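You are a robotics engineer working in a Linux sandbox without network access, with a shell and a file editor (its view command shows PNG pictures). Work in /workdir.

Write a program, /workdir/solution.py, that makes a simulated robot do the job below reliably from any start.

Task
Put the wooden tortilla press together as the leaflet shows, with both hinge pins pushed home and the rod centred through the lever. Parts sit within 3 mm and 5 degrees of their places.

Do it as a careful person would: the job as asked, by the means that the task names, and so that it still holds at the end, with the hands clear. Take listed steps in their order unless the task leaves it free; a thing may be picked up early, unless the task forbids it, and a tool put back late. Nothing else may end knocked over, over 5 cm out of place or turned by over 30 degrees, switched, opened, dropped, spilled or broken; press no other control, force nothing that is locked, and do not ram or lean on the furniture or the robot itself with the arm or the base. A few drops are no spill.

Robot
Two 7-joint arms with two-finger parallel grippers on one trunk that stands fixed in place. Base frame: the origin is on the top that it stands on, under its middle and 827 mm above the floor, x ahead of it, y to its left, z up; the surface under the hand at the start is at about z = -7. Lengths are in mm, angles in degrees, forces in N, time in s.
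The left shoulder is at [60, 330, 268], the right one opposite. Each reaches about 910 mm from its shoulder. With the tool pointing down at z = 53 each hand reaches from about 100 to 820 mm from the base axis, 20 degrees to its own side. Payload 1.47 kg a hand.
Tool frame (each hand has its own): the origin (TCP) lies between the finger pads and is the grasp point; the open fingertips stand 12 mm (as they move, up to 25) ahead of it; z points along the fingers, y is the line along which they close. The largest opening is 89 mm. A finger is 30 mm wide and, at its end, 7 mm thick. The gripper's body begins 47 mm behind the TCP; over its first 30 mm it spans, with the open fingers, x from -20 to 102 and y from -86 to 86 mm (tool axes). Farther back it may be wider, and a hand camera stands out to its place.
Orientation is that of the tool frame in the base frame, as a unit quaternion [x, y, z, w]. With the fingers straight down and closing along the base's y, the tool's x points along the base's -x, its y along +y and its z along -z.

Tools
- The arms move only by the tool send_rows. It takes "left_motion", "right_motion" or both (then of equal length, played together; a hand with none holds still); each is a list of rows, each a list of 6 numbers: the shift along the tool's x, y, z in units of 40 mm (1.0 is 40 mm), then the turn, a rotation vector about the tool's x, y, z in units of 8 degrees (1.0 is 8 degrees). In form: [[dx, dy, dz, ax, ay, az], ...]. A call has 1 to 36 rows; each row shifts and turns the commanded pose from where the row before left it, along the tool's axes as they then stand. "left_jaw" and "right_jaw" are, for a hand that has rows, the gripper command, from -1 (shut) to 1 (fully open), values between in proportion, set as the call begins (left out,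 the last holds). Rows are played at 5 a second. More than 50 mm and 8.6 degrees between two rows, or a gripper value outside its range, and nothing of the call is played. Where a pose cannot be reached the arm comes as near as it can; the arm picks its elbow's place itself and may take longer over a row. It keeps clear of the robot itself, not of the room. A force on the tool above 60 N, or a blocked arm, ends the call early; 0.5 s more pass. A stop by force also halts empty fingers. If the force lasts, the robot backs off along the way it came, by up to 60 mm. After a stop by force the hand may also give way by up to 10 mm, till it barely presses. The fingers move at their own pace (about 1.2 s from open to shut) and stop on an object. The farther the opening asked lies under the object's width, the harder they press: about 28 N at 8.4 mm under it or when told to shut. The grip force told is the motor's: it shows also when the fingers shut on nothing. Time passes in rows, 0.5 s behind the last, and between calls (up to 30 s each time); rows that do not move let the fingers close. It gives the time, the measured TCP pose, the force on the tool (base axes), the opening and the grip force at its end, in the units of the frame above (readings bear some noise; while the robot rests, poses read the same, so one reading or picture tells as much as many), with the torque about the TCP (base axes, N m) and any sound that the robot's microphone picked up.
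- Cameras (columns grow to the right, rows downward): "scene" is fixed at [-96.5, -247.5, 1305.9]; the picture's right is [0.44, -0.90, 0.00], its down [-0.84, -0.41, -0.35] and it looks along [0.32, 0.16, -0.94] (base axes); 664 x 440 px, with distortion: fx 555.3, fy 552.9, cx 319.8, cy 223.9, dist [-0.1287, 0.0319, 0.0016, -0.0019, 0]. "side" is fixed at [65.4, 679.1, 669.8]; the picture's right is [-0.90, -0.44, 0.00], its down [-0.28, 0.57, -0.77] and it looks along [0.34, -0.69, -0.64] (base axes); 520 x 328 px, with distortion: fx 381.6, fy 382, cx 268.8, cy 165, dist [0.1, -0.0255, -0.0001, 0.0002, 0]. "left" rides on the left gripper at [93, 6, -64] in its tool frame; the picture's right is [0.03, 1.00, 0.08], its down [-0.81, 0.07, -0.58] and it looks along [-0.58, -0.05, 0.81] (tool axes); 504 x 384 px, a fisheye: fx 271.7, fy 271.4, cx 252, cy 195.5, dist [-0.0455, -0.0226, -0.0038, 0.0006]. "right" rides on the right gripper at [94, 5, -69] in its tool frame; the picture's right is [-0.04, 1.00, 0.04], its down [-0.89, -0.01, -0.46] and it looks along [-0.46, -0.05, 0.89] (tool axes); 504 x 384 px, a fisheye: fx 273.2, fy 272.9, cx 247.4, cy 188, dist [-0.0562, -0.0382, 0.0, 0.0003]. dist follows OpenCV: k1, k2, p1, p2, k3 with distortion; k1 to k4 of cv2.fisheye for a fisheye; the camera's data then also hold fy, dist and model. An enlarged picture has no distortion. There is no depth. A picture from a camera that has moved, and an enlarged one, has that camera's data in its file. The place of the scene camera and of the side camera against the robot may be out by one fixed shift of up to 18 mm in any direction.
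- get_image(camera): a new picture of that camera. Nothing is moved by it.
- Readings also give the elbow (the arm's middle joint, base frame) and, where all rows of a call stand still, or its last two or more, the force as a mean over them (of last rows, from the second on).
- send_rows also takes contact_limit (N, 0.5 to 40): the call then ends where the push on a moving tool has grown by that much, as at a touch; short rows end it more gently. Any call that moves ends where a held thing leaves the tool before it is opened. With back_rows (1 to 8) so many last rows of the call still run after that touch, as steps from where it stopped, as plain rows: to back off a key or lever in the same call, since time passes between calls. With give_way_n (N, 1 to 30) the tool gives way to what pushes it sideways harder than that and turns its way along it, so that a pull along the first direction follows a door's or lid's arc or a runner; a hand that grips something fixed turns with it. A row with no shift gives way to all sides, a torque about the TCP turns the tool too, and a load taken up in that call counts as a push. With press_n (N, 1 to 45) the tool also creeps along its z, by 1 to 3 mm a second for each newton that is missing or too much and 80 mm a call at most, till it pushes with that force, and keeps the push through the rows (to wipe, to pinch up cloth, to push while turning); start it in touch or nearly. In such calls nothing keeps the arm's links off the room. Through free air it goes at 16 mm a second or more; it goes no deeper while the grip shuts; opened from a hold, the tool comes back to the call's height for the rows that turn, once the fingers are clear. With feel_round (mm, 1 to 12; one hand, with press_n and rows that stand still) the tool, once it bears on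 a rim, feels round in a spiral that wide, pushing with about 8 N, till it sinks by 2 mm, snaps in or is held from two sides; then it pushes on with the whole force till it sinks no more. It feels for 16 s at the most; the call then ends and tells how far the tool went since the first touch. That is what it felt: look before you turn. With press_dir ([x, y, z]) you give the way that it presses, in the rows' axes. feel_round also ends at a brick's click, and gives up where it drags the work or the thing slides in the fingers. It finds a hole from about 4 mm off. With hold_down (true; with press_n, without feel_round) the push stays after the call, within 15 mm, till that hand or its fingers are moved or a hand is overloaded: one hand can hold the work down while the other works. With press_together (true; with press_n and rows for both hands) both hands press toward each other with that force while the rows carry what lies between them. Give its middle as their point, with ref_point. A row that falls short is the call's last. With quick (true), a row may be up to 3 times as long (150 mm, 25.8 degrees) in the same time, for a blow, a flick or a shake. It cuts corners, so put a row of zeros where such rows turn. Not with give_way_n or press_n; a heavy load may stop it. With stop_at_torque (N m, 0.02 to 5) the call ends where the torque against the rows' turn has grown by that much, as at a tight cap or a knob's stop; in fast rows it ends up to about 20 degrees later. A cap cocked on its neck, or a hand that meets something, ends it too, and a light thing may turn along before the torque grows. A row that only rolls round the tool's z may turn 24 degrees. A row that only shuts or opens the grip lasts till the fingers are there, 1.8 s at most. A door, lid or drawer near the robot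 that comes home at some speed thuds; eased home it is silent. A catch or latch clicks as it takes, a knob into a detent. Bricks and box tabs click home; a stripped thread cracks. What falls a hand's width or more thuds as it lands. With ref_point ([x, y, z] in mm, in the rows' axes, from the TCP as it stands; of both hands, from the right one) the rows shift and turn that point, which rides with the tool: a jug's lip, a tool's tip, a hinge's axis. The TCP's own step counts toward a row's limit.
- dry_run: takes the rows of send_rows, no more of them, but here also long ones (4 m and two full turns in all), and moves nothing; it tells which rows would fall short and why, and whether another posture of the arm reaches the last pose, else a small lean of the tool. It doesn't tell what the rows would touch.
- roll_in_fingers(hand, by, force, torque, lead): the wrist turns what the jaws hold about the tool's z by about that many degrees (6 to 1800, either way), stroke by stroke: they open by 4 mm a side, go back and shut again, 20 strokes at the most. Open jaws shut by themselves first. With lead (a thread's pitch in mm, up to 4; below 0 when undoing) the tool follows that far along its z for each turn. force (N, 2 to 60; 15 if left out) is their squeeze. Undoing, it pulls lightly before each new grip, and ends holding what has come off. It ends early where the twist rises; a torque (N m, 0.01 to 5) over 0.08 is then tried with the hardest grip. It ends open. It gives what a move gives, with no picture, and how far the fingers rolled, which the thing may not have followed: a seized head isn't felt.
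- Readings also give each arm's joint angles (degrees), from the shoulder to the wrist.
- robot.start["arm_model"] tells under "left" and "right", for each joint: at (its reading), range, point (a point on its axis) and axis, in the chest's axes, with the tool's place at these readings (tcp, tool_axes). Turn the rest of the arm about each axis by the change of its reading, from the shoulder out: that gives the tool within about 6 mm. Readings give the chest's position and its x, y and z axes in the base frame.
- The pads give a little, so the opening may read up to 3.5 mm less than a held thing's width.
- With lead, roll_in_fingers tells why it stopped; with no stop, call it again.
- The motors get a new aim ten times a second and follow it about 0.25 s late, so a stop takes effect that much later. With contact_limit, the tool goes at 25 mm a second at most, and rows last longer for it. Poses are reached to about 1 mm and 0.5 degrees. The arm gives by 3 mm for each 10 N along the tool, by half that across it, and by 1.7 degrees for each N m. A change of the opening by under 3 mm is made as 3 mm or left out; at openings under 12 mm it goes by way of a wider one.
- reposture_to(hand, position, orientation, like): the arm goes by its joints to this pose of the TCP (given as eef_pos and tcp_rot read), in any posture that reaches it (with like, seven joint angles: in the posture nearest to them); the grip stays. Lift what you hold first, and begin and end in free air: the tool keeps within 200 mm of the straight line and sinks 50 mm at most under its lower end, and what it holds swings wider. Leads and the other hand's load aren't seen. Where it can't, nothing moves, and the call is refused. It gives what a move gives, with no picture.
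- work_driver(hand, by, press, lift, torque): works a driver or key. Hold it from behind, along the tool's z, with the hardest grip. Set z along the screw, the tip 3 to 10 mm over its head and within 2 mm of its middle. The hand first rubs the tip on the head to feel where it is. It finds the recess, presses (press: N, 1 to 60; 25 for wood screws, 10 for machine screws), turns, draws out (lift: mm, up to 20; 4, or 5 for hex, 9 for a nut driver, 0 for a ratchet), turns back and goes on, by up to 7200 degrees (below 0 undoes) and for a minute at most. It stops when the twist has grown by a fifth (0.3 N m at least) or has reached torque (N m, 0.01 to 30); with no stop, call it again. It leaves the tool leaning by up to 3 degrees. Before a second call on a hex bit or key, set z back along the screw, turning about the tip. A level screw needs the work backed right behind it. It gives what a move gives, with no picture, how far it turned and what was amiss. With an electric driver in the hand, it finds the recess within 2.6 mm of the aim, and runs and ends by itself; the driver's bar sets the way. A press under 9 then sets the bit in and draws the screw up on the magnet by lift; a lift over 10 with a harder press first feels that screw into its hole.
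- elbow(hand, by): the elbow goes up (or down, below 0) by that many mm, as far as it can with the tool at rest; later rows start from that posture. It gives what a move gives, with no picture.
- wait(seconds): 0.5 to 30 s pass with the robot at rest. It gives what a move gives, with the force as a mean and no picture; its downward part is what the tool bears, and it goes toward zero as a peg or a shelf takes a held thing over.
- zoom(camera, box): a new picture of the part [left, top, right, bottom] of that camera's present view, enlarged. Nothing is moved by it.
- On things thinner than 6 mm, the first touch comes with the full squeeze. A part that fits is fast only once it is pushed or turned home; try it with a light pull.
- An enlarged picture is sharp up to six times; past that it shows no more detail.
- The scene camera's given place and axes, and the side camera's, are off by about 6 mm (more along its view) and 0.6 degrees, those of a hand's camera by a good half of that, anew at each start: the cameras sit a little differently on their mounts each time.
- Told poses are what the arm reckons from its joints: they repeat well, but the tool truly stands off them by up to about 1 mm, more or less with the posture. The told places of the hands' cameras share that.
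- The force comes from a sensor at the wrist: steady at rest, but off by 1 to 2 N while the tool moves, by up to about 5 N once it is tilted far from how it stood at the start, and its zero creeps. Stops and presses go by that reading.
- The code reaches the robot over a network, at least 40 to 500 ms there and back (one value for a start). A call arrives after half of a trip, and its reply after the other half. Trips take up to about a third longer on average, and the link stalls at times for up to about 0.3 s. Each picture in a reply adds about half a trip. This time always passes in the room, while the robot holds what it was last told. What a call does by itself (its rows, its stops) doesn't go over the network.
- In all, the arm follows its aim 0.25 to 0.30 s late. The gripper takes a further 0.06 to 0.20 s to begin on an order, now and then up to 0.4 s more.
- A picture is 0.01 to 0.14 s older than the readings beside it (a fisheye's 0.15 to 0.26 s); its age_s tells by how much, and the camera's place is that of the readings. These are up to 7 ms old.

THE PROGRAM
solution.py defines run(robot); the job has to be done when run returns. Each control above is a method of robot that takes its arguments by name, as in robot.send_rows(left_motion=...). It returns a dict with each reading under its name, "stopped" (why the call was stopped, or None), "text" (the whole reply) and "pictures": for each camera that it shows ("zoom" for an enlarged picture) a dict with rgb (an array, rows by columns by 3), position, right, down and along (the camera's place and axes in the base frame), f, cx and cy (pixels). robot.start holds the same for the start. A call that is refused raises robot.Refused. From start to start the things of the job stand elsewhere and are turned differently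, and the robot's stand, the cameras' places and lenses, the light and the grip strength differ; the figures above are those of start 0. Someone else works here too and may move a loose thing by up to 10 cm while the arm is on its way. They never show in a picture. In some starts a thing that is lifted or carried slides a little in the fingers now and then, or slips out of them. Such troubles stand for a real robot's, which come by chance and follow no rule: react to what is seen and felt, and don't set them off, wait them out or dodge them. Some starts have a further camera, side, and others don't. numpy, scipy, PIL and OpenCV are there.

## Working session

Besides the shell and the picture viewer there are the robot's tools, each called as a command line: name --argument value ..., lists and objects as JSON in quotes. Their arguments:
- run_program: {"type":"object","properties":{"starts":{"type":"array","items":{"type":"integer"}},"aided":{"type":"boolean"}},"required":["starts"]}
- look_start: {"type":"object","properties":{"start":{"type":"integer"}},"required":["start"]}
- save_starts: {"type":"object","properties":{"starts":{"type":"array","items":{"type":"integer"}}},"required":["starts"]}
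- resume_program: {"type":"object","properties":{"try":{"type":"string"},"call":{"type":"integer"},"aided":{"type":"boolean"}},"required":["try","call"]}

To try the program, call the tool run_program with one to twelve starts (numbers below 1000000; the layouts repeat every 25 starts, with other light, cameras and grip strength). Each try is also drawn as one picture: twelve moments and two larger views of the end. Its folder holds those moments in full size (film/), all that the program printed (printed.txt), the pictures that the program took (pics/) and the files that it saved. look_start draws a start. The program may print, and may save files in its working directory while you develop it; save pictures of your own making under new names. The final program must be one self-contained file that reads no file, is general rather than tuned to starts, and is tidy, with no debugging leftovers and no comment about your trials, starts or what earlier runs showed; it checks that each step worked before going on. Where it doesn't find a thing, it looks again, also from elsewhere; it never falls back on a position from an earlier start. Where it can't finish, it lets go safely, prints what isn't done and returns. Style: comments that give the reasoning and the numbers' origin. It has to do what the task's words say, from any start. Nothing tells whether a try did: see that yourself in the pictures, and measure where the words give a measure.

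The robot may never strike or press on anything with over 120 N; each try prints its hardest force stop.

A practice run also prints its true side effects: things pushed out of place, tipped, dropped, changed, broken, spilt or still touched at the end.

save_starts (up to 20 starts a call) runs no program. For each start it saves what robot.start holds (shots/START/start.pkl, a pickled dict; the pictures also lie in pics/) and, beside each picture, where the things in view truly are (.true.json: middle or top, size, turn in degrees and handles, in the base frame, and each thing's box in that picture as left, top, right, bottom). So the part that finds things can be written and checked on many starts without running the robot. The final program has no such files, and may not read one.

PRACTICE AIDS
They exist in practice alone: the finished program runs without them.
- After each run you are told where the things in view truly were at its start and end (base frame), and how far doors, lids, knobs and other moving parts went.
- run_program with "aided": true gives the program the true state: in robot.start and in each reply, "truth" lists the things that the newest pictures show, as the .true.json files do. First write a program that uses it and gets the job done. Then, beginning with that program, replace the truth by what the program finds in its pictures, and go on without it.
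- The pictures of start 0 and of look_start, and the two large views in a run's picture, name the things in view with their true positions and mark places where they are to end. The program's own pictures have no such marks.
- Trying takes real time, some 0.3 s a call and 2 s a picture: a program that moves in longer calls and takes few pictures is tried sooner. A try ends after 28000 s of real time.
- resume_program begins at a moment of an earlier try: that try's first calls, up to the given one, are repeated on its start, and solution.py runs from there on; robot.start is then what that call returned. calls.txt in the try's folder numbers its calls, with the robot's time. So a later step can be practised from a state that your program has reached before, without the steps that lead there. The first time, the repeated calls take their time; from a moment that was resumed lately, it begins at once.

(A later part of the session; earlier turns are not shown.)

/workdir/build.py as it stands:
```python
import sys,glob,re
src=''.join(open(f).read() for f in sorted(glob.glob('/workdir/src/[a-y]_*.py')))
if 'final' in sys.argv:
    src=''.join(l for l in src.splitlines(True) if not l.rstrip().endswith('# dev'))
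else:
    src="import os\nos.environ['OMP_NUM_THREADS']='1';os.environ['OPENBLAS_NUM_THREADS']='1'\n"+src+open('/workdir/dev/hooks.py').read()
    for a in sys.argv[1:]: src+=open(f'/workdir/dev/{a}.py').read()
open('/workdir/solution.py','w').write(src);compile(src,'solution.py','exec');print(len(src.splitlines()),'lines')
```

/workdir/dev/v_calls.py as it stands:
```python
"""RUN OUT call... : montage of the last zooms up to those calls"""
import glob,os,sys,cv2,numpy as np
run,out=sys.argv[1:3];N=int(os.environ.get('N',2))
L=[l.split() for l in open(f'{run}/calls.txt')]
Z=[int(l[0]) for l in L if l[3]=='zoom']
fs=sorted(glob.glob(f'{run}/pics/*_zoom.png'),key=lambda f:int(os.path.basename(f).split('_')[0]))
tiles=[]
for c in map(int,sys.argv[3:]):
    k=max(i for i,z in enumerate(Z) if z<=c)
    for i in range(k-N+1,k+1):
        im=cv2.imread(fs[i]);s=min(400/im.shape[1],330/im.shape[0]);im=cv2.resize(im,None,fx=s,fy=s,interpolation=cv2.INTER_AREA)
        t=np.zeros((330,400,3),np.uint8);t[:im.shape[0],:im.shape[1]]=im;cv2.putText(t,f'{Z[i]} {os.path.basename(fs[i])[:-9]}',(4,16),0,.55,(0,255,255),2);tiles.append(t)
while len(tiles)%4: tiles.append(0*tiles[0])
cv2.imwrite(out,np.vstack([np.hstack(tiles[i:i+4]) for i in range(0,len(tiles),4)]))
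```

```bash
cd /workdir && sed -n 257,720p src/g_plan.py
```

```text
    def ground(self, points, without):
        """The height of the level top under each of some points: the table, the board, the base or the plate."""
        heights = np.full(len(points), self.table)
        for thing in self.things(without):
            if thing.kind in ("board", "base", "plate"):
                top = thing.shape.boxes[0, 1, 2]
                feet = carry(inv(thing.T), points) * (1, 1, 0) + (0, 0, top - 1)
                over = box_distance(feet, thing.shape.boxes) <= 0
                heights[over] = np.maximum(heights[over], thing.T[2, 3] + top)
        return heights

    def laid_flat(self, part, T):
        """The pose in which a part that is at about T would lie on level ground; T itself where there is none."""
        rest = nearest_rest(part.at(T))
        spin = T @ inv(rest)
        yaw = np.degrees(np.arctan2(spin[1, 0] - spin[0, 1], spin[0, 0] + spin[1, 1]))
        flat = shift(*T[:2, 3]) @ turn(Z, yaw) @ rest
        heights = self.ground(carry(flat, corners(part.shape, -3)), [part])
        room = clearance(part.at(raised(flat, heights[0] + 2)).solids(), self.solids([part]))
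        return raised(flat, heights[0]) if np.ptp(heights) < 1 and room > -1.5 else T

    def aloft(self, hand, T, load=None):
        """The pose straight above T at which the hand and its load pass over everything."""
        return raised(T, self.table + HEADROOM - extent(hand.solids(T, 30, load))[0])

    def inward(self, point):
        """The shortest way from a point to over the board's middle part. The table ends with the board."""
        board, = [t for t in self.fixed if t.kind == "board"]
        along = carry(inv(board.T), point)[0]
        return (np.clip(along, -270, 270) - along) * board.T[:3, 0]

    def postures(self, hand, path, obstacles):
        """The series of postures for a path of tool poses that leave the arm room, each with its cost."""
        if any(max(gap(path[0], T)) < 5 for T in hand.refused):
            return
        for postures, cost in hand.arm.solve(path, hand.q):
            if min(clearance(hand.forearm(q), obstacles) for q in postures) > 3:
                room = between_arms(hand.bulk(postures), self.parked[hand])
                if room > -10:  # the robot mostly allows that much less than is reckoned here
                    yield postures, cost + (max(0, 4 - room) / 5) ** 2

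    def posture(self, hand, path, obstacles):
        return next(self.postures(hand, path, obstacles), (None, np.inf))

    def viewpoints(self, hand, points, radius, liked, eyes, others):
        """Postures, with the tool near the `liked` pose, from which the camera sees most of the points,
        and sees them from another side than the earlier `eyes` did; the best first."""
        target, _ = ball(points)
        heading = np.degrees(np.arctan2(-liked[0, 1], liked[1, 1]))
        stances = [liked] + [turn(Z, heading + yaw) @ DOWN @ tilt for yaw in (0, -45, 45, -90, 90, 180)
                             for tilt in (pose(), turn(Y, 20), turn(X, 20), turn(X, -20))]
        options = [self.aloft(hand, liked)]
        for stance, u, v in itertools.product(stances, (-0.35, 0, 0.35), (-0.45, -0.15, 0.15)):
            T = self.aloft(hand, stance)
            camera = T @ hand.mount
            ray = camera[:3, :3] @ unit(np.array([u, v, 1]))
            if ray[2] < -0.5:
                distance = max((target[2] - camera[2, 3]) / ray[2], radius / 0.55)
                options.append(pose(at=target - distance * ray - camera[:3, 3]) @ T)

        # A long thing shows its height only to eyes that lie apart across it.
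        _, (long, wide, _), (axis, _, _) = np.linalg.svd((points - points.mean(0)) * (1, 1, 0), full_matrices=False)
        across = np.eye(3) - (1 - np.sqrt(wide / long)) * np.outer(axis, axis)

        def merit(T):
            eye = (T @ hand.mount)[:3, 3]
            seen = 1 - hidden(points, eye, [gripper_in_sight(T, Hand.OPEN), *others]).mean()
            seen *= hand.window(T, target, radius)[1]
            apart = min([35] + [angle(across @ (eye - target), across @ (e - target)) for e in eyes]) / 35
            (distance, twist), slant = gap(liked, T), max(0, angle(eye - target, Z) - 30)
            return seen * (1 + 2 * apart) - (slant / 25) ** 2 - distance / 1500 - twist / 250

        obstacles = self.solids()
        for T in sorted(options, key=merit, reverse=True):
            if clearance(hand.solids(T, Hand.OPEN), obstacles, 16) > 15:
                postures, cost = self.posture(hand, [T], obstacles)
                if cost < 4 and between_arms(hand.bulk(postures, Hand.OPEN), self.parked[hand]) > 5:
                    yield postures[0]


class Route:
    """Finds the postures to pass so that an arm's swing meets nothing."""

    STEPS = np.array([4, 4, 4, 4, 7, 7, 12])  # degrees of each joint that move the hand by about 40 mm
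    random = np.random.default_rng(0)

    def __init__(self, bench, hand, end):
        other = bench.other(hand)
        self.bench, self.hand, self.end = bench, hand, end
        self.obstacles, self.other = bench.solids(), other.bulk(other.q, other.width)
        wanted = 15, 12, HEADROOM, -15, 0  # but the way need not be much better than its ends
        self.least = np.min([wanted, self.margins(hand.q), self.margins(end)], 0) - (2, 3, 12, 15, 25)

    def margins(self, q):
        """The room to things and to the other arm, the height, how upright the tool is, and how far in its load."""
        bench, hand, T = self.bench, self.hand, self.hand.arm.tool_at(q)
        solids = hand.solids(T, hand.width, hand.load)
        return (clearance(np.r_[solids, hand.forearm(q)], self.obstacles, 15),
                between_arms(hand.bulk(q, hand.width), self.other), extent(solids)[0] - bench.table,
                -lean(T), -np.linalg.norm(bench.inward(T[:3, 3])) if hand.load else 0)

    def advance(self, first, last):
        """The posture up to which the way from one to another is free. The robot refuses a
        swing that strays by about 200 mm from the straight line, or sags by 50."""
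        path = np.linspace(first, last, int((np.abs(last - first) / self.STEPS).max()) + 2)
        tcp = self.hand.arm.forward(path)[0][:, :3, 3]
        for k in range(1, len(path)):
            strays = np.linalg.norm(tcp[:k + 1] - np.linspace(tcp[0], tcp[k], k + 1), axis=1).max() > 150
            if strays or tcp[:k, 2].min() < tcp[[0, k], 2].min() - 35 or (self.margins(path[k]) < self.least).any():
                return path[k - 1]
        return last

    def somewhere(self, first, last, spread):
        """A free posture at random, about the straight way between two."""
        arm = self.hand.arm
        for _ in range(30):
            q = first + self.random.random() * (last - first) + spread * self.STEPS * self.random.normal(size=7)
            T = arm.tool_at(q)
            T = max(T, raised(self.bench.aloft(self.hand, T, self.hand.load), 25), key=lambda T: T[2, 3])
            (q,), (reached,) = arm.toward(q[None], T, 8)
            if reached and arm.allows(q) and (self.margins(q) >= self.least).all():
                return q
        return first

    def grown(self):
        """Ways grow from both ends, one toward a random posture near the stretch that is
        blocked and the other after it, till they meet."""
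        start, end = self.hand.q, self.end
        blocked = self.advance(start, end), self.advance(end, start)
        onward, backward = trees = [[start]], [[end]]
        for k in range(300):
            aim = self.somewhere(*blocked, min(0.3 + k / 10, 5))
            for tree in trees[::(-1) ** k]:
                way = min(tree, key=lambda way: np.linalg.norm((way[-1] - aim) / self.STEPS))
                aim = self.advance(way[-1], aim)
                tree.append(way + [aim])
            if onward[-1][-1] is backward[-1][-1]:
                if k > 20: note("  route took", k)  # dev
                return onward[-1] + backward[-1][-2::-1]
            blocked = onward[-1][-1], backward[-1][-1]
        raise NoWay("no free way for the arm")

    def postures(self):
        """The way, with all corners cut that can be."""
        if self.advance(self.hand.q, self.end) is self.end:
            return [self.end]
        way, kept = self.grown(), [0]
        while kept[-1] < len(way) - 1:
            kept.append(next((k for k in range(len(way) - 1, kept[-1] + 1, -1)
                              if self.advance(way[kept[-1]], way[k]) is way[k]), kept[-1] + 1))
        return [way[k] for k in kept[1:]]


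# ---------------------------------------------------------------------------
# Choosing the next move
# ---------------------------------------------------------------------------

def walls(obstacles, height):
    """Those of some solids that stand above a height."""
    return obstacles[obstacles[:, 0, 2] + np.abs(obstacles[:, 1:, 2]).sum(1) > height]


def crowds(thing, points):
    """Whether a thing could be in the way of a hand that works at one of some points."""
    return any(box_distance(carry(inv(thing.T), point), thing.shape.boxes) < 110 for point in points)


class Planner:
    """Finds the next move toward some empty seats, for the bench as it now is. Costs add up
    from a weak hold, a leaning tool, little room and strained joints; a plain move costs about 1.
    `whim` scatters them, so that a move that failed is not just repeated."""

    def __init__(self, bench, seats, whim=0.0):
        self.bench, self.seats, self.whim = bench, seats, whim
        self.random = np.random.default_rng(round(100 * whim))
        self.visits, self.braces = {}, {}
        self.step, self.dearest = 15, 14  # degrees between the leans tried, and the highest cost accepted

    def room(self, hand, path, grasp, obstacles):
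        """The cost of the squeeze along a path near things, and how wide the fingers may open."""
        best, width = (np.inf, None), grasp.width
        for spare, cost in ((16, 0), (8, 0.5)) if grasp.pinch else ((0, 0),):
            solids = np.concatenate([hand.solids(T, w) for T in path for w in (width, width + spare)])
            # The top below the fingertips does not count: a grasp keeps off its part's floor anyway.
            if cost < best[0] and (beside := clearance(solids, walls(obstacles, extent(solids)[0] + 2), 8)) > 1.2:
                best = min(best, (cost + (8 - beside) ** 2 / 40, width + spare))
        return best

    def visit(self, hand, part, grasp, goal, without):
        """The cost of picking a part up (without a goal) or leaving it at a goal, and the opening to use."""
        bench = self.bench
        path = [T @ grasp.T for T in (way_in(goal) if goal else [part.T])]
        key = hand, round(grasp.width), *without, (np.round(path, 2) + 0.0).tobytes()
        if key not in self.visits:
            obstacles = bench.solids(without)
            cost, opening = self.room(hand, path, grasp, obstacles)
            if opening is not None:
                above = bench.aloft(hand, path[0], part.at(inv(grasp.T)))
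                postures, strain = bench.posture(hand, [above] + path, obstacles)
                cost += strain if postures is None else strain + self.bracing(hand, goal, postures)
            self.visits[key] = cost, opening
        return self.visits[key]

    def stances(self, hand, side):
        """How a hand's shut fingers can press the work down while a pin is pushed toward the
        base's `side`: on the post of that side, which leaves the plate free to line up."""
        bench = self.bench
        leans = [pose()] + [turn(Z, bearing) @ turn(Y, side * by) @ turn(Z, -bearing)
                            for by in (20, 35) for bearing in (0, -50, 50, -100, 100)]
        obstacles, found = bench.solids(), []
        post_top = bench.base.T @ pose(at=np.array([68 * side, 110.5, 45]) * bench.scale)
        for tilt, yaw in itertools.product(leans, range(0, 360, 90)):
            T = tips_on(post_top @ tilt @ turn(Z, yaw) @ DOWN)
            if clearance(hand.solids(raised(T, 9), 0), obstacles, 7) > 6:
                ways = bench.postures(hand, [bench.aloft(hand, T), T], obstacles)
                for postures, cost in itertools.islice(ways, 0, 5, 2):
                    found.append((cost + (lean(T) / 25) ** 2, postures[0], T, hand.bulk(postures)))
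        return sorted(found, key=lambda stance: stance[0])

    def brace(self, hand, goal, postures):
        """The other hand's stances (cost, posture above, tool pose) that are clear of a pushing hand."""
        side = np.sign(self.bench.base.T[:3, 0] @ goal.T[:3, :3] @ goal.run)
        if (hand, side) not in self.braces:
            self.braces[hand, side] = self.stances(self.bench.other(hand), side)
        pusher = hand.bulk(postures[[0, 1, -1]])
        for cost, q, T, bulk in self.braces[hand, side]:
            if between_arms(bulk, pusher) > 3:
                yield cost, q, T

    def bracing(self, hand, goal, postures):
        """What it costs to have the press held down, where a goal needs that."""
        needed = goal and goal.seat and goal.seat.kind == "pin"
        return next(self.brace(hand, goal, postures), [np.inf])[0] / 2 if needed else 0

    def seat_options(self, part, grasp):
        """The ways (grasp, goal) in which a part can go into one of the seats."""
        for seat, S in itertools.product(self.seats, symmetries(part.kind)):
            way = -seat.way if part.kind == "rod" and carry(grasp.T, (0, 0, 15))[0] > 0 else seat.way
            # Pads that would meet the post, which ends 17 mm above the bore, leave the rest of
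            # the way to a push from behind.
            tip = fingertip(grasp.width)
            pads = extent(placed(grasp.T, np.array([box(15.3, 1, (tip - 25, tip))])), way)[1]
            short = max(0, pads + 1.2 + seat.depth - reach(part.shape, way)) if part.kind in ROUND else 0
            short += (1 if part.kind == "rod" else 2) * (short > 0)
            if not short or seat.depth - short > 20:
                cost = grasp.cost + (short > 0) + droop(part.kind, short / self.bench.scale) / 2
                T = self.bench.base.T @ seat.T @ S @ pose(at=-short * way)
                yield grasp._replace(cost=cost), Goal(T, (seat.depth + 8 - short) * way, seat)

    def cheapest(self, part, options, without, bound, holder=None):
        """The cheapest of some (grasp, goal) pairs as a move, or None. `holder` has the part already."""
        bench, best = self.bench, None
        around = [bench.trunk] + [t.solids() for t in bench.things(bench.press + without)
                                  if t.kind != "board" and not bench.seat_of(t)]
        options = [(grasp.cost + (lean(part.T @ grasp.T) / 40) ** 2 * (not holder) + (lean(goal.T @ grasp.T) / 40) ** 2
                    + self.whim * self.random.random(), grasp, goal)
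                   for grasp, goal in options if lean(goal.T @ grasp.T) < 92]
        for (cost, grasp, goal), hand in itertools.product(sorted(options, key=lambda o: o[0]),
                                                           [holder] if holder else bench.hands):
            if cost > bound - 0.7:  # hardly any pair of visits costs less
                break
            opening = 0
            if grasp.pinch and not holder:
                picking, opening = self.visit(hand, part, grasp, None, without)
                cost += picking
                if cost > bound or clearance(hand.solids(part.T @ grasp.T, grasp.width + 8), part.solids(), 1) < 0.3:
                    continue
            cost += self.visit(hand, part, grasp, goal, without)[0]
            passed = way_in(goal)[not grasp.pinch:]  # what is not picked up is at the start already
            if cost < bound and all(clearance(part.at(T).solids(), np.concatenate(around), 2) > 1 for T in passed):
                best, bound = Move(cost, hand, part, grasp, opening, goal), cost
        return best

    def direct(self, part, without, bound):
        """A part straight into a seat; one that is stuck in it already is pushed the rest of the way."""
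        for seat in self.seats:
            if part.kind in ROUND and self.bench.engaged(part, seat):
                T = nearest_form(part.kind, self.bench.base.T @ seat.T, part.T)
                way = X if part.kind == "pin" or offset(T, part.T)[0] < 0 else -X
                tail = -reach(part.shape, -way) * way
                goal = Goal(T, tail - carry(inv(T) @ part.T, tail) + 7 * way, seat)
                return self.cheapest(part, [(grasp, goal) for grasp in pushes(part, way)], without, bound)
        options = [option for grasp in grasps(part, self.step) for option in self.seat_options(part, grasp)]
        return self.cheapest(part, options, without, bound)

    def spots(self, part, supports, avoid=(), tipped=pose()):
        """Poses in which a part can be set down as it lay before, or `tipped` from that: at a few free
        places, from where both hands reach best outward, and away from the points to `avoid`."""
        bench, places, found = self.bench, [], []
        rest = nearest_rest(part.at(part.T @ tipped))
        grid = sorted(itertools.product(range(220, 521, 20), range(-380, 381, 20)),
                      key=lambda p: np.hypot(p[0] - 400, p[1]))
        obstacles = bench.solids([part])
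        outline = corners(part.shape, 8)
        turns = [turn(Z, yaw) @ rest for yaw in range(0, 360, 45)]
        tops = [thing for thing in bench.fixed + bench.press if thing.kind in supports]
        for place, support in itertools.product(np.array(grid), tops):
            if len(places) > 5 or any(np.linalg.norm(place - p[:2]) < 90 for p in [*places, *avoid]):
                continue
            top, here = support.shape.boxes[0, 1, 2], []
            for T in shift(*place, support.T[2, 3] + top) @ np.array(turns):
                feet = carry(inv(support.T) @ T, outline) * (1, 1, 0) + (0, 0, top - 1)
                if box_distance(feet, support.shape.boxes).max() <= 0 and not crowds(part.at(T), avoid) \
                        and clearance(part.at(raised(T, 9)).solids(), obstacles, 8) > 7:
                    here.append(T)
            if len(here) > 3:
                places.append(place)
                found += here
        return found

    def set_down(self, part, T, without, bound):
        goal = Goal(T, -10 * T[2, :3], None)
        return self.cheapest(part, [(grasp, goal) for grasp in grasps(part, self.step)], without, bound)

    def stages(self, part):
        """Poses at which a part may be left between two moves."""
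        supports, up = ("board", "base", "plate"), part.T[2, :3]
        if part.kind == "lever" and abs(up[2]) < 0.7:
            # Only across an end of the plate's batten is there room for a finger under it, to right it.
            plate, = [t for t in self.bench.press if t.kind == "plate"]
            poses = [plate.T @ pose(at=np.array([x, -20.5, 34]) * self.bench.scale) @ turn(Z, yaw) @ turn(Y, roll)
                     for x, yaw, roll in itertools.product((-51, 51), range(0, 360, 30), (0, 180))]
            return [T for T in poses if clearance(part.at(raised(T, 4)).solids(), self.bench.solids([part]), 3) > 2]
        if "post" in part.kind and up[2] < -0.7:  # on its head: each move gives it a quarter turn
            return [T for axis in (X, -X, Y, -Y) for T in self.spots(part, supports, tipped=turn(axis, 90))]
        return self.spots(part, supports)

    def lifting(self, part, without):
        """The least that it costs to pick a part up."""
        return min([grasp.cost + self.visit(hand, part, grasp, None, without)[0]
                    for grasp in grasps(part, self.step) for hand in self.bench.hands], default=np.inf)

    def staged(self, part, without, bound):
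        """The first of two moves: to a spot where the part lies better for the second."""
        best, lifting = None, self.lifting(part, without)
        for tried, T in enumerate(self.stages(part) if lifting < bound - 4 else []):
            second = self.direct(part.at(T), without, bound - 2 - lifting)
            first = second and self.set_down(part, T, without, bound - 2 - second.cost)
            if first:
                best = first._replace(cost=first.cost + second.cost + 2)
                bound = best.cost - 0.5
            if best and best.cost - lifting < 5 + tried / 4:  # the longer the search, the less choosy
                break
        return best

    def slid(self, part, without, bound):
        """A move that slides a part out from where it is hard to pick up, and not toward the table's edge."""
        bench, middle = self.bench, part.T[:3, 3]
        if bound < 12 or bench.seat_of(part):
            return None
        around = walls(bench.solids(without), extent(part.solids())[0] + 4)

        def room(run):
            return [clearance(part.at(pose(at=k / 3 * run) @ part.T).solids(), around) for k in range(4)]

        def outside(run):
            return max(60, np.linalg.norm(bench.inward(middle + run)))

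        along = unit(max(part.T[:3, :2].T * (1, 1, 0), key=np.linalg.norm))
        runs = [carry(turn(Z, bearing), length * along) for bearing in range(0, 360, 30) for length in (35, 70)]
        runs = [run for run in runs if min(room(run)) > min(4, room(run)[0]) - 1 and outside(run) < outside(0) + 10]
        for run in sorted(runs, key=lambda run: outside(run) / 2 - sum(room(run)))[:4]:
            goal = Goal(pose(at=run) @ part.T, run @ part.T[:3, :3], None)
            # It is less sure than a pinch, hence the 10. Where it gains room, a second slide may follow.
            rest = 10 + min(self.lifting(part.at(goal.T), without), 20 if room(run)[3] > room(run)[0] + 3 else np.inf)
            if rest < min(bound, self.lifting(part, without) + 6):
                if move := self.cheapest(part, [(slide, goal) for slide in slides(part)], without, bound - rest):
                    return move._replace(cost=move.cost + rest)
        return None

    def best(self, parts, without=()):
        """The cheapest move of one of some parts. Each detour made lowers the demands on a direct move."""
        best, good_enough = None, 6 + 2 * self.bench.detours[parts[0].kind]
        for way, part in itertools.product((self.direct, self.staged, self.slid), parts):
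            if way == self.direct or (not best or best.cost > good_enough) and not self.bench.locked(part):
                best = way(part, [part, *without], best.cost if best else self.dearest) or best
        return best

    def aside(self, part, avoid):
        spots = [] if self.bench.locked(part) else self.spots(part, ("board",), avoid)
        moves = (self.set_down(part, T, [part], self.dearest) for T in spots)
        return min(itertools.islice(filter(None, moves), 8), key=lambda move: move.cost, default=None)

    def next_move(self):
        bench = self.bench
        parts = [t for t in bench.loose if t.kind == self.seats[0].kind]
        if not parts:
            raise Lost(f"a {self.seats[0].kind} is nowhere to be seen")
        parts = list(filter(bench.seat_of, parts)) or parts
        busy = [t.T[:3, 3] for t in parts] + [carry(bench.base.T @ s.T, -s.depth * s.way) for s in self.seats]
        for self.step, self.dearest in ((15, 14), (7.5, 25)):
            move = self.best(parts)
            # Otherwise some loose thing near the part or its seat has to be put aside first.
            for thing in bench.loose:
                if not move and crowds(thing, busy) and thing not in parts and self.best(parts, [thing]):
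                    move = self.aside(thing, busy)
            if move:
                return move
        for part in parts:  # more may be possible from a free place
            if move := self.aside(part, busy) or self.slid(part, [part], 50):
                return move
        bench.doubted += parts
        for hand in bench.hands:  # with nothing else left, what failed gets another chance
            hand.refused.clear()
        raise Lost(f"no hand can bring a {parts[0].kind} to its place")

    def put_back(self, hand, part):
        """Where to leave a part that is still in the fingers after a setback; best where it lay."""
        grasp = Grasp(inv(hand.load.T), hand.width, 0, True)
        for spots in ([part.T], self.spots(part, ("board",)), self.spots(part, ("base", "plate"))):
            move = self.cheapest(part, [(grasp, Goal(T, -10 * T[2, :3], None)) for T in spots], [part], 25, hand)
            if move:
                return move
        raise Trouble(f"no place to put the {part.kind} down")
```

```bash
cd /workdir && N=2 python dev/v_calls.py runs/050_start211 v/f211.png 357 470 479 582 668 677 700 788; cat src/f_hand.py
```

```text
# ---------------------------------------------------------------------------
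# One hand: its moves and its camera
# ---------------------------------------------------------------------------

class Trouble(Exception):
    """A step did not go as planned."""


class Lost(Trouble):
    """Something is not where it was thought to be."""


class NoWay(Trouble):
    """An arm cannot get somewhere."""


def rows_between(start, end, count):
    """Rows for a straight move; their units are 40 mm and 8 degrees. The robot rounds a row's
    shift to 0.1 mm, so each row makes up for the rounding of those before it."""
    whole, reached, rows = offset(start, end), pose(), []
    for k in range(1, count + 1):
        step = offset(reached, nudge(whole * k / count))
        step[:3] = step[:3].round(1)
        reached = reached @ nudge(step)
        rows.append((step / [40, 40, 40, 8, 8, 8]).tolist())
    return rows


class Hand:
    OPEN = 89.0

    def __init__(self, robot, name):
        start = robot.start
        self.robot, self.name = robot, name
        self.arm = Arm(start["arm_model"][name], pose(np.array(start["chest axes"]).T, start["chest position"]))
        self.shoulder = self.arm.points[0]
        self.read(start)
        self.aim = self.T
        self.lens = start["pictures"][name]
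        self.mount = inv(self.T) @ camera_pose(self.lens)
        self.told_mounts = [self.mount]
        self.mount_score, self.cast = FOUND, 0.0
        self.load, self.load_width = None, 0.0  # the part in the fingers, posed in the tool frame
        self.refused = []  # tool poses that turned out to be of no use
        self.side = np.sign(self.shoulder[1])
        # Turned out and back so far that the shoulder's motor, which is on each arm's left, is out of the way.
        self.parked = np.array([15 * self.side - 145, -6, 0, 113, 0, 73, 0])
        x, y, z = self.mount[:3, 3]
        # Gripper body, cable box, camera, its bracket and wrist, each with about 4 mm to spare.
        self.body = np.array([box((-24, 35), 55, (-80, -45)), box((-37, 42), 55, (-160, -75)),
                              box((-59, -30), 22, (-122, -76)),
                              box((x - 26, x + 25), (y - 26, y + 26), (z - 42, z + 9)),
                              box((30, x), (y - 22, y + 22), (-150, z - 20)), box(48, 48, (-310, -150))])

    def read(self, reply):
        self.T = pose(Rotation.from_quat(reply[self.name + "_tcp_rot"]).as_matrix(), reply[self.name + "_eef_pos"])
        self.q = np.array(reply[self.name + "_joint angles"])
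        self.width = reply[self.name + "_width"]
        self.force = np.array(reply[self.name + "_ft_force"])
        self.stopped = reply.get("stopped")
        self.reply = reply  # dev

    def solids(self, T, width, load=None):
        solids = placed(T, np.r_[finger_boxes(width), self.body])
        return np.r_[solids, placed(T @ load.T, load.shape.boxes)] if load else solids

    def forearm(self, q):
        """Cubes that cover the wrist's knuckle and the forearm."""
        _, joints, _ = self.arm.forward(q)
        middles = np.linspace(joints[0, 5], joints[0, 3], 5)
        return placed(pose(), box(45, 45, 45) + middles[:, None])

    def bulk(self, postures, width=30):
        """The room that the arm takes in some postures: the gripper's solids, and balls (middle and
        radius) round its column, links and motor housings, sized by where the robot stops itself."""
        tools, at, axis = self.arm.forward(postures)
        at, axis, tcp = at.swapaxes(0, 1), axis.swapaxes(0, 1), tools[:, :3, 3]
        links = [(at[j] - less * axis[j], at[j] + more * axis[j], 63)
                 for j, less, more in ((1, 45, 72), (3, 55, 55), (5, 35, 35))]
        links += [(at[1] * (1, 1, 0), at[1] - 125 * Z, 77), (at[1] - 100 * Z, at[1], 66), (at[1], at[2], 63),
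                  ((at[1] + 2 * at[3]) / 3, at[3], 95), (at[3], at[5], 78),
                  (tcp - 320 * tools[:, :3, 2], tcp - 170 * tools[:, :3, 2], 62)]
        starts, ends, radii = zip(*links)
        balls = np.c_[np.linspace(starts, ends, 5, axis=2).reshape(-1, 3), np.repeat(radii, 5 * len(tools))]
        return balls, np.concatenate([self.solids(T, width)[:-1] for T in tools])

    def obey(self, reply, may_stop=False):
        """Take in a call's reply, and raise what was not meant to happen."""
        self.read(reply)
        if self.stopped:
            self.aim = self.T
        if self.load and self.width < self.load_width - 4:
            self.load = None
            note("SLIP at", self.T[:3, 3], self.width, self.stopped)  # dev
            # Take any push off, and open: a pin may be caught by its shaft, and would lift its post.
            slacken, self.aim = rows_between(self.aim, self.T, 2), self.T
            self.send(slacken, self.load_width + 8)
            raise Lost("a part slipped out of the fingers")
        if self.stopped and not may_stop:
            raise Lost(self.stopped)

    def swing(self, q):
        """Go by the joints to a posture."""
        T = self.arm.tool_at(q)
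        note("  swing", self.name, T[:3, 3].round(), q.round(), "from", self.q.round(), self.reply["time_s"])  # dev
        try:
            reply = self.robot.reposture_to(hand=self.name, position=T[:3, 3].tolist(), like=q.tolist(),
                                            orientation=Rotation.from_matrix(T[:3, :3]).as_quat().tolist())
        except self.robot.Refused as refusal:
            raise NoWay(str(refusal)) from None
        self.aim = T
        self.obey(reply)

    def reaches(self, path):
        """Whether the robot would pass some poses in straight lines from here."""
        rows = [row for start, end in zip([self.aim] + path, path) for row in rows_between(start, end, 6)]
        reply = self.robot.dry_run(**{self.name + "_motion": rows})
        if "short" in reply["text"]: note("  DRY", reply["text"][-150:])  # dev
        return self.name + " hand would fall short" not in reply

    def send(self, rows, width=None, **options):
        jaw = {} if width is None else {self.name + "_jaw": float(np.clip(2 * width / self.OPEN - 1, -1, 1))}
        self.obey(self.robot.send_rows(**{self.name + "_motion": np.asarray(rows, float).tolist()}, **jaw, **options),
                  may_stop=bool(options))

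    def glide(self, goal, speed=120.0, **options):
        """Move in a straight line at `speed` mm/s. A row lasts 0.2 s, and it adds to the pose
        last commanded, not to the one reached."""
        start, whole = self.aim, offset(self.aim, goal)
        count = int(np.clip(np.ceil(max(np.linalg.norm(whole[:3]) / (0.2 * speed),
                                        np.linalg.norm(whole[3:]) / 5)), 1, 36))
        self.aim = goal
        self.send(rows_between(start, goal, count), **options)
        if self.stopped:
            gone = offset(start, self.T)[:3] @ whole[:3] / max(whole[:3] @ whole[:3], 1e-6)
            self.aim = start @ nudge(whole * np.r_[[gone] * 3, [np.clip(gone, 0, 1)] * 3])
            aside = (self.T - self.aim)[:3, 3]  # by more than 1.5 mm, it has given way for good
            self.aim[:3, 3] += unit(aside) * max(0, np.linalg.norm(aside) - 1.5)
        note("  glide", self.name[0], whole.round(1), "err", offset(goal, self.T).round(2), "F", self.force, "w", self.width, self.stopped and self.stopped[26:70], self.reply["time_s"])  # dev

    def lower(self, goal):
        """Go down gently, since something may have been moved into the way."""
        self.glide(goal, 25, contact_limit=6)
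        if gap(self.T, goal)[0] > 3:
            raise Lost("the hand met something")

    def drive(self, goal, most):
        """Push on to a pose with at most about `most` N; gives by how much it fell short. The arm
        yields by a millimetre to every 1.5 N, sideways too, which would cant a pin in its bore.
        So the aim is led by what the readings lack, and taken back at the end. It also gives
        way to a push from the side, which would wedge the pin."""
        way, idle = unit(goal[:3, 3] - self.aim[:3, 3]), self.force
        for _ in range(30):
            lack, felt = goal[:3, 3] - self.T[:3, 3], self.force - idle
            short, spare = lack @ way, most + felt @ way
            if short < 0.5 or spare < 0:
                break
            aside = lack - short * way
            aside = unit(aside) * np.clip(np.linalg.norm(aside) - 0.6, 0, 0.7)  # poses scatter by 0.6 mm anyway
            aside += (felt - (felt @ way) * way) / 4
            self.glide(pose(at=min(short, 8, 1.5 + spare / 2.5) * way + aside) @ self.aim, 14)
        self.glide(pose(at=-short * way) @ goal, 25)
        return short

    def coax(self, goal, spread):
        """Ease the rod on to a pose; tells whether it got there. Where it sticks, more force would only
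        lever the tall posts out. So it touches lightly at places scattered within `spread` mm of its
        way (by the golden angle), which finds the bore and works the lever into line."""
        way = unit(goal[:3, 3] - self.aim[:3, 3])
        for k in range(14):
            end = pose(at=spread * np.sqrt(k / 13) * carry(turn(way, 137.5 * (k - 1)), -Z)) @ goal
            short = (end - self.aim)[:3, 3] @ way
            if k:
                self.glide(pose(at=-(short + 0.5) * way) @ end, 5)
            self.glide(end, 4, contact_limit=1.8 + k / 10)
            if (end - self.aim)[:3, 3] @ way < 1:
                return True
        return False

    def press(self, way, force, rows, **options):
        """Let the robot press along a direction of the base frame for some rows."""
        self.send(np.zeros((rows, 6)), press_n=force, press_dir=(way @ self.T[:3, :3]).tolist(), **options)
        note("  press", self.name[0], force, options, offset(self.aim, self.T).round(1), "F", self.force, self.stopped and self.stopped[26:90], self.reply["time_s"])  # dev
        self.aim = self.T

    def jaws(self, width):
        if abs(width - self.width) > 1:
            self.send(np.zeros((1, 6)), width)
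        note("  jaws", round(width, 1), self.width, self.reply[self.name + "_grip_force"], self.force, self.reply["time_s"])  # dev

    def rest(self):
        self.obey(self.robot.wait(seconds=0.5))

    def window(self, T, point, radius):
        """The box of the fisheye picture that shows a ball round a point, with the tool at T,
        and the share of it that is within the frame."""
        p = carry(inv(T @ self.mount), point)
        if p[2] < 30:
            return None, 0.0
        half = min(radius / p[2], 0.6)
        lens = self.lens
        K = np.array([[lens["f"], 0, lens["cx"]], [0, lens["fy"], lens["cy"]], [0, 0, 1]])
        corners = p[:2] / p[2] + half * np.array([[[-1.0, -1], [1, -1], [-1, 1], [1, 1]]])
        u, v = np.sort(cv2.fisheye.distortPoints(corners, K, np.array(lens["dist"], float))[0], axis=0).T
        wanted = np.array([[u[1], v[1]], [u[2], v[2]]])
        within = np.clip(wanted, 0, lens["rgb"].shape[1::-1])
        return within.ravel().tolist(), np.diff(within, axis=0).prod() / max(np.diff(wanted, axis=0).prod(), 1)

    def zoom(self, point, radius):
        frame, share = self.window(self.T, point, radius)
        if share < 0.3:
            return None
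        picture = self.robot.zoom(camera=self.name, box=frame)["pictures"]["zoom"]
        self.told_mounts.append(inv(self.T) @ camera_pose(picture))
        return picture

    def in_sight(self, T):
        """What hides things from the camera with the tool at T."""
        return [gripper_in_sight(T, self.width)] + ([self.load.at(T @ self.load.T)] if self.load else [])

    def views(self, point, radius):
        """A list with an enlarged view of a ball round a point; empty if that is out of sight."""
        picture = self.zoom(point, radius)
        if picture is None:
            return []
        # The camera's pose is told with more digits than the tool's, so it gives the tool's.
        told = np.mean(self.told_mounts, 0)
        tool = camera_pose(picture) @ inv(pose(Rotation.from_matrix(told[:3, :3]).as_matrix(), told[:3, 3]))
        return [View(picture, tool @ self.mount, self.in_sight(tool), self.cast)]

    def calibrate(self):
        """The camera's told place is some millimetres out, twice as many along its view; the open
        fingers show where it really is, and their grey pads show its colour cast. A finger has several
        edges side by side, so the fit sets out from many guesses."""
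        told, outline = self.told_mounts[0], open_finger_outline(88.7)
        pictures = [self.zoom(carry(self.T, (0, side * 47, 0)), 33) for side in (-1, 1)]
        views = [View(p, told) for p in pictures if p]

        def attempt(guess):
            spread = freedom(pose(), told, (2, 2, 4), 0.3)
            T = fit(outline, pose(at=told[:3, :3] @ guess), views, spread, tolerance=0.25).T
            return fit(outline, T, views, freedom(pose(), told, (0.5, 0.5, 1), 1), tolerance=0.2, search=False)

        T, score, *_ = max(map(attempt, itertools.product((-5, 0, 5), (-5, 0, 5), (-9, 0, 9))), key=lambda f: f.score)
        note("calibrate", self.name, round(score, 2), offset(told, inv(T) @ told))  # dev
        if score > self.mount_score:
            self.mount, self.mount_score = inv(T) @ told, score
            pads = carry(T, list(itertools.product((-8, 0, 8), (-44.3, 44.3), (-15, -5, 5))))
            self.cast = np.median(np.vstack([v.sample(v.pixels(pads))[v.shows(pads)] for v in views]), 0) * (0, 1, 1)
```

View /workdir/v/f211.png

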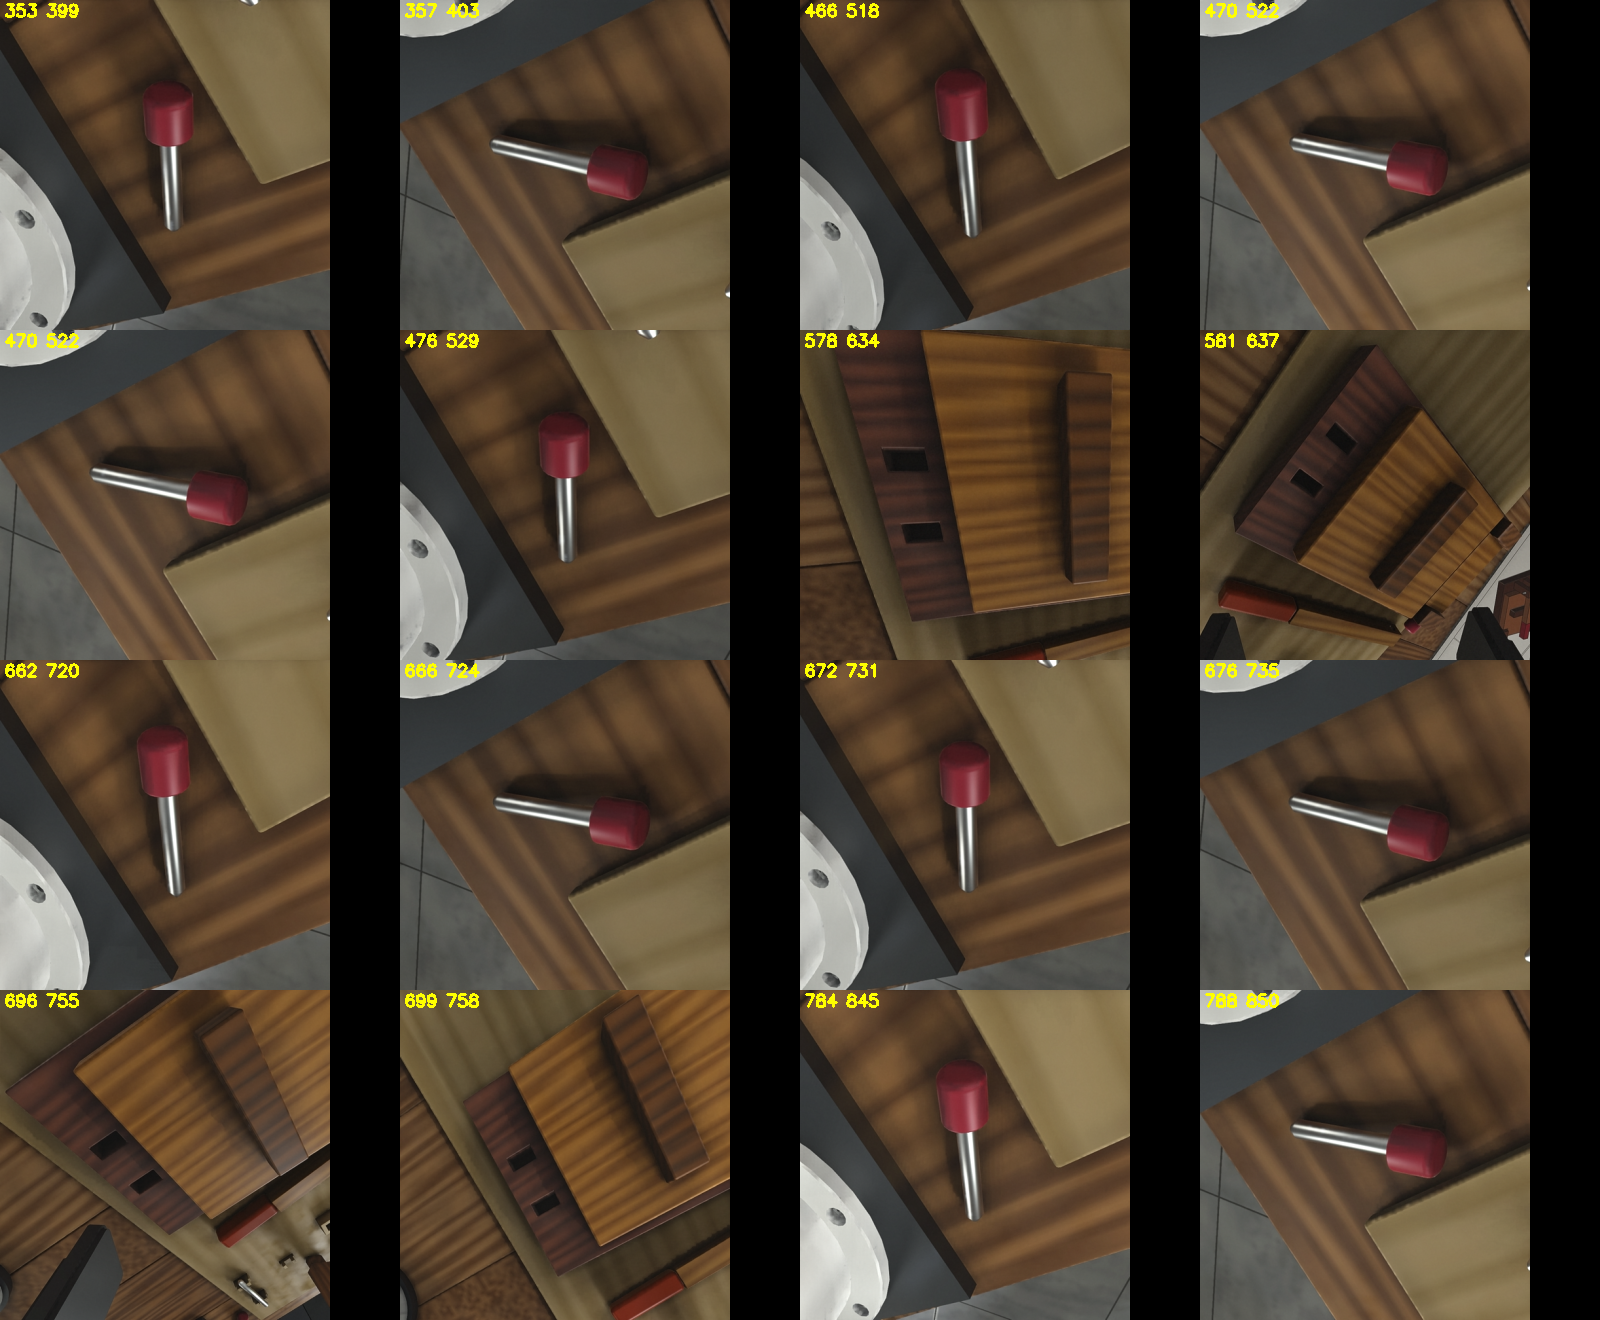

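```bash
cd /workdir && ls dev; ls runs/050_start211; cat dev/base.py; sed -n 1,70p dev/t_dry.py; grep -h "DRY" runs/0[34]*/log.txt | cut -c1-260 | tail -20; python build.py
```

```text
aided.py
ba.pkl
ba0.py
base.py
cal.py
cal1.pkl
cal1.py
cal2.py
cal3.py
calls.py
collect.py
dims.py
fixt.py
hooks.py
judge.py
lib0.py
moment.py
mvs0.py
pindim.py
px.py
resume.json
t_199.py
t_at.py
t_box.py
t_cal.py
t_cast.py
t_col.py
t_col2.py
t_det.py
t_det0.py
t_det2.py
t_det3.py
t_dry.py
t_fin.py
t_fine.py
t_fine0.py
t_glance.py
t_hand.py
t_ik.py
t_inhand.py
t_mc2.py
t_odd.py
t_plan.py
t_re.py
t_red.py
t_ref.py
t_rod.py
t_rod51.py
t_rodhand.py
t_round.py
t_route.py
t_rows.py
t_tenon.py
t_why.py
t_why2.py
t_why3.py
t_z.py
v_at.py
v_calls.py
v_route.py
v_scene.py
v_stock.py
v_survey.py
v_sv.py
x_col.py
x_drag.py
x_fine.py
x_pin.py
x_probe.py
x_resume.py
x_rod.py
x_rod2.py
x_round.py
calls.txt
film
film.png
pics
printed.txt
solution.py
import pickle,sys,json,glob,time,os
os.environ['OMP_NUM_THREADS']='1';os.environ['OPENBLAS_NUM_THREADS']='1'
sys.path.insert(0,'/workdir');from mont import mont
for f in sorted(glob.glob('/workdir/src/[a-y]_*.py')): exec(compile(open(f).read(),f,'exec'))
np.set_printoptions(suppress=True,linewidth=170,precision=2)
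I4=np.eye(4)
def readT(r,h): return pose(Rotation.from_quat(r[h+'_tcp_rot']).as_matrix(),r[h+'_eef_pos'])
KIND={'press base':'base','short hinge post':'short post','tall lever post':'tall post','hinge pin':'pin','pressing plate':'plate','press lever':'lever','lever rod':'rod','tortilla press board':'board','tortilla press leaflet':'leaflet'}
def load(st,verbose=False):
    D=pickle.load(open(f'/workdir/runs/010_start{st}/data.pkl','rb'));d=D['data'];out=[]
    for h in HANDS:
        E=[e for e in d if e['h']==h]
        Ms=[inv(readT(e['read'],h))@camera_pose(e['pic']) for e in E]
        M0=Ms[0]@nudge(np.mean([offset(Ms[0],M) for M in Ms],0))
        F=[View(e['pic'],M0) for e in E if e['tag']=='finger']
        T,sc,*_=fit(open_finger_outline(88.7),I4,F,freedom(I4,M0,[2.5,2.5,5],[.3,.3,.3]),tolerance=.25)
        T,sc,*_=fit(open_finger_outline(88.7),T,F,freedom(I4,M0,[.5,.5,1],[1,1,1]),tolerance=.2,search=False)
        M=inv(T)@M0
        if verbose: print(st,h,offset(M0,M),round(sc,2))
        P=carry(T,list(itertools.product((-8,0,8),(-44.3,44.3),(-15,-5,5))));cast=np.median(np.vstack([v.sample(v.pixels(P))[v.shows(P)] for v in F]),0)*(0,1,1)
        for e in E:
            tool=camera_pose(e['pic'])@inv(M0);v=View(e['pic'],tool@M,[gripper_in_sight(tool,88.7)],cast);v.tag=e['tag'];v.h=h;out.append(v)
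    truth=json.load(open(f'/workdir/shots/{st}/pics/000_scene.true.json'))['things']
    return out,truth
def overlay(v,things,others=(),k=1):
    im=cv2.resize((255*(v.rgb/255.)**0.75).astype('u1'),None,fx=k,fy=k,interpolation=cv2.INTER_CUBIC)
    for t in things:
        L=carry(t.T,t.shape.outline(carry(inv(t.T),v.T[:3,3]))[:,:3]);L=L[v.shows(L,[o for o in others if o is not t])]
        for u in np.round((v.pixels(L)+.5)*k-.5).astype(int): im[u[1],u[0]]=(0,255,0)
    return im
def loadf(run,n):
    D=pickle.load(open(f'/workdir/runs/{run}/f{n:03d}.pkl','rb'));SH=make_shapes(D['scale']);V=[]
    for v in D['views']:
        V.append(View(dict(rgb=cv2.imdecode(v['rgb'],1),f=v['f'],cx=v['c'][0]+.5,cy=v['c'][1]+.5),v['T'],[Thing(k,Blocks(b),T) for k,b,T in v['near']],v.get('cast',0.)))
    mk=lambda L:[Thing(k,SH.get(k,SH["leaflet's stand" if k=='stand' else 'base']),T) for k,T in L]
    return V,mk(D['things']),mk(D['others']),D['scale']
exec(open('/workdir/dev/t_plan.py').read().split("if __name__")[0])
import traceback
LOG=[]
def note(*a):
    if a and isinstance(a[0],str) and any(k in a[0] for k in os.environ.get('SHOW','TROUBLE NOWAY route').split()): print('   ',*a,flush=True)
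    LOG.append(a)
show=lambda *a:0
class V:
    def __init__(s,T): s.T=T
    def shows(s,p,*a,**k): return np.ones(len(p),bool)
class Ev:
    def __init__(s,*a): pass
    def score(s,*a): return 1,1
Evidence=Ev; lengthwise=lambda shape,T,*a:T
def _swing(h,q): h.q=np.array(q); h.T=h.aim=h.arm.tool_at(q); h.swings=getattr(h,'swings',0)+1
def _glide(h,goal,speed=0,width=None,**o):
    if o.get('contact_limit')==4 and speed==6: goal=raised(goal,4)
    for T in [h.T@nudge(offset(h.T,goal)*k/3) for k in (1,2,3)]: (h.q,),_=h.arm.toward(h.q[None],T,10)
    h.T=h.aim=goal; h.stopped=None
    if width is not None: h.width=width
def _jaws(h,w): h.width=getattr(h,'expect',0) if w==0 else w; h.expect=0 if w==0 else getattr(h,'expect',0)
Hand.swing=_swing;Hand.glide=_glide;Hand.jaws=_jaws;Hand.rest=lambda h:0;Hand.reaches=lambda h,p:True
Hand.views=lambda h,p,r:[V(h.T@h.mount)]
def _drive(h,g,m): h.glide(g); return 0
Hand.drive=_drive
Hand.press=lambda h,way,f,*a,**o: h.glide(raised(h.aim,-8 if f>5 else 8))
Job.refit=Job.refit_press=Job.glance=lambda *a,**k:0
def _rl(j):
    hand,load=j.hand,j.hand.load
    points = carry(load.T, load.shape.outline(carry(inv(load.T), hand.mount[:3, 3]))[:, :3])
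    a=hidden(points,hand.mount[:3,3],[p.at(inv(hand.T)@p.T) for p in j.bench.press+j.bench.loose]).mean()
    if a>0.08: print('    hidden',load.kind,round(a,2))
    return True
Job.refit_load=_rl
def _survey(j):
    for h in j.hands: h.mount_score=1
    aside=next(j.asides)
    n=[len(j.overview(h,aside)) for h in (j.hand,j.bench.other(j.hand))]
    if min(n)<9: print('    overview',n)
    j.lost,j.unseen=False,None
Job.survey=_survey
_slide=Job.slide
def _slide2(j,m): _slide(j,m); m.part.T=m.goal.T
Job.slide=_slide2
_take=Job.take
def _take2(j,m): m.hand.expect=m.grasp.width; _take(j,m)
Job.take=_take2
_post=Route.postures;RT=[]
def _post2(r):
    t=time.time()
    try: w=_post(r);RT.append((time.time()-t,len(w)));return w
    except NoWay: RT.append((time.time()-t,0));raise
Route.postures=_post2
def dry(j):
    RT.clear();LOG.clear();t=time.time()
    try: j.work()
    except Trouble as e: print('    GAVE UP',e)
    R=np.array(RT)
    print('   undone',list(j.undone()),f'{time.time()-t:.0f}s routes {len(R)} {R[:,0].sum():.0f}s max {R[:,0].max():.1f}s legs',np.bincount(R[:,1].astype(int)),' '.join(f'{l[1][:2]}{l[2][0].upper()}{l[3]:.0f}{"" if l[7] else "s"}' for l in LOG if l[0]=='MOVE'),flush=True)
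if __name__=='__main__':
  for st in map(int,sys.argv[1:]):
    print('start',st,flush=True);dry(setup(st))
    print('   inspections',sum(l[0]=='SEEN finally' for l in LOG))
1024   DRY  row 1, 2, 3, 4, 5, 6 (row 1: the arm would meet the robot's body; short by 20.0 mm and 0.0 degrees; no clear posture reaches the last pose from here)
1025   DRY  row 1, 2, 3, 4, 5, 6 (row 1: the arm would meet the robot's body; short by 20.0 mm and 0.0 degrees; no clear posture reaches the last pose from here)
1026   DRY  row 1, 2, 3, 4, 5, 6 (row 1: the arm would meet the robot's body; short by 20.0 mm and 0.0 degrees; no clear posture reaches the last pose from here)
1026   DRY  row 1, 2, 3, 4, 5, 6 (row 1: the arm would meet the robot's body; short by 20.0 mm and 0.0 degrees; no clear posture reaches the last pose from here)
1048   DRY short: row 3, 4, 5, 6 (row 3: the arm would meet the robot's body; short by 17.0 mm and 0.0 degrees; another posture of the arm reaches the last pose)
1048   DRY short: row 3, 4, 5, 6 (row 3: the arm would meet the robot's body; short by 17.0 mm and 0.0 degrees; another posture of the arm reaches the last pose)
1049   DRY short: row 3, 4, 5, 6 (row 3: the arm would meet the robot's body; short by 17.0 mm and 0.0 degrees; another posture of the arm reaches the last pose)
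1049   DRY short: row 3, 4, 5, 6 (row 3: the arm would meet the robot's body; short by 17.0 mm and 0.0 degrees; another posture of the arm reaches the last pose)
1183   DRY short: row 3, 4, 5, 6 (row 3: the arm would meet the robot's body; short by 16.0 mm and 0.0 degrees; another posture of the arm reaches the last pose)
1183   DRY short: row 3, 4, 5, 6 (row 3: the arm would meet the robot's body; short by 16.0 mm and 0.0 degrees; another posture of the arm reaches the last pose)
1184   DRY short: row 3, 4, 5, 6 (row 3: the arm would meet the robot's body; short by 16.0 mm and 0.0 degrees; another posture of the arm reaches the last pose)
1184   DRY short: row 3, 4, 5, 6 (row 3: the arm would meet the robot's body; short by 16.0 mm and 0.0 degrees; another posture of the arm reaches the last pose)
2086   DRY  mm and 0.0 degrees; no clear posture reaches the last pose from here; it does with the tool turned by [-10.0, 10.0, 4.0] degrees about the base axes)
2087   DRY  mm and 0.0 degrees; no clear posture reaches the last pose from here; it does with the tool turned by [-10.0, 10.0, 4.0] degrees about the base axes)
2088   DRY  mm and 0.0 degrees; no clear posture reaches the last pose from here; it does with the tool turned by [-10.0, 10.0, 4.0] degrees about the base axes)
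2088   DRY  mm and 0.0 degrees; no clear posture reaches the last pose from here; it does with the tool turned by [-10.0, 10.0, 4.0] degrees about the base axes)
1219   DRY ll short: row 4, 5, 6 (row 4: the arm would meet the robot's body; short by 21.0 mm and 0.0 degrees; another posture of the arm reaches the last pose)
1219   DRY ll short: row 4, 5, 6 (row 4: the arm would meet the robot's body; short by 21.0 mm and 0.0 degrees; another posture of the arm reaches the last pose)
1221   DRY ll short: row 4, 5, 6 (row 4: the arm would meet the robot's body; short by 21.0 mm and 0.0 degrees; another posture of the arm reaches the last pose)
1221   DRY ll short: row 4, 5, 6 (row 4: the arm would meet the robot's body; short by 21.0 mm and 0.0 degrees; another posture of the arm reaches the last pose)
2647 lines
```

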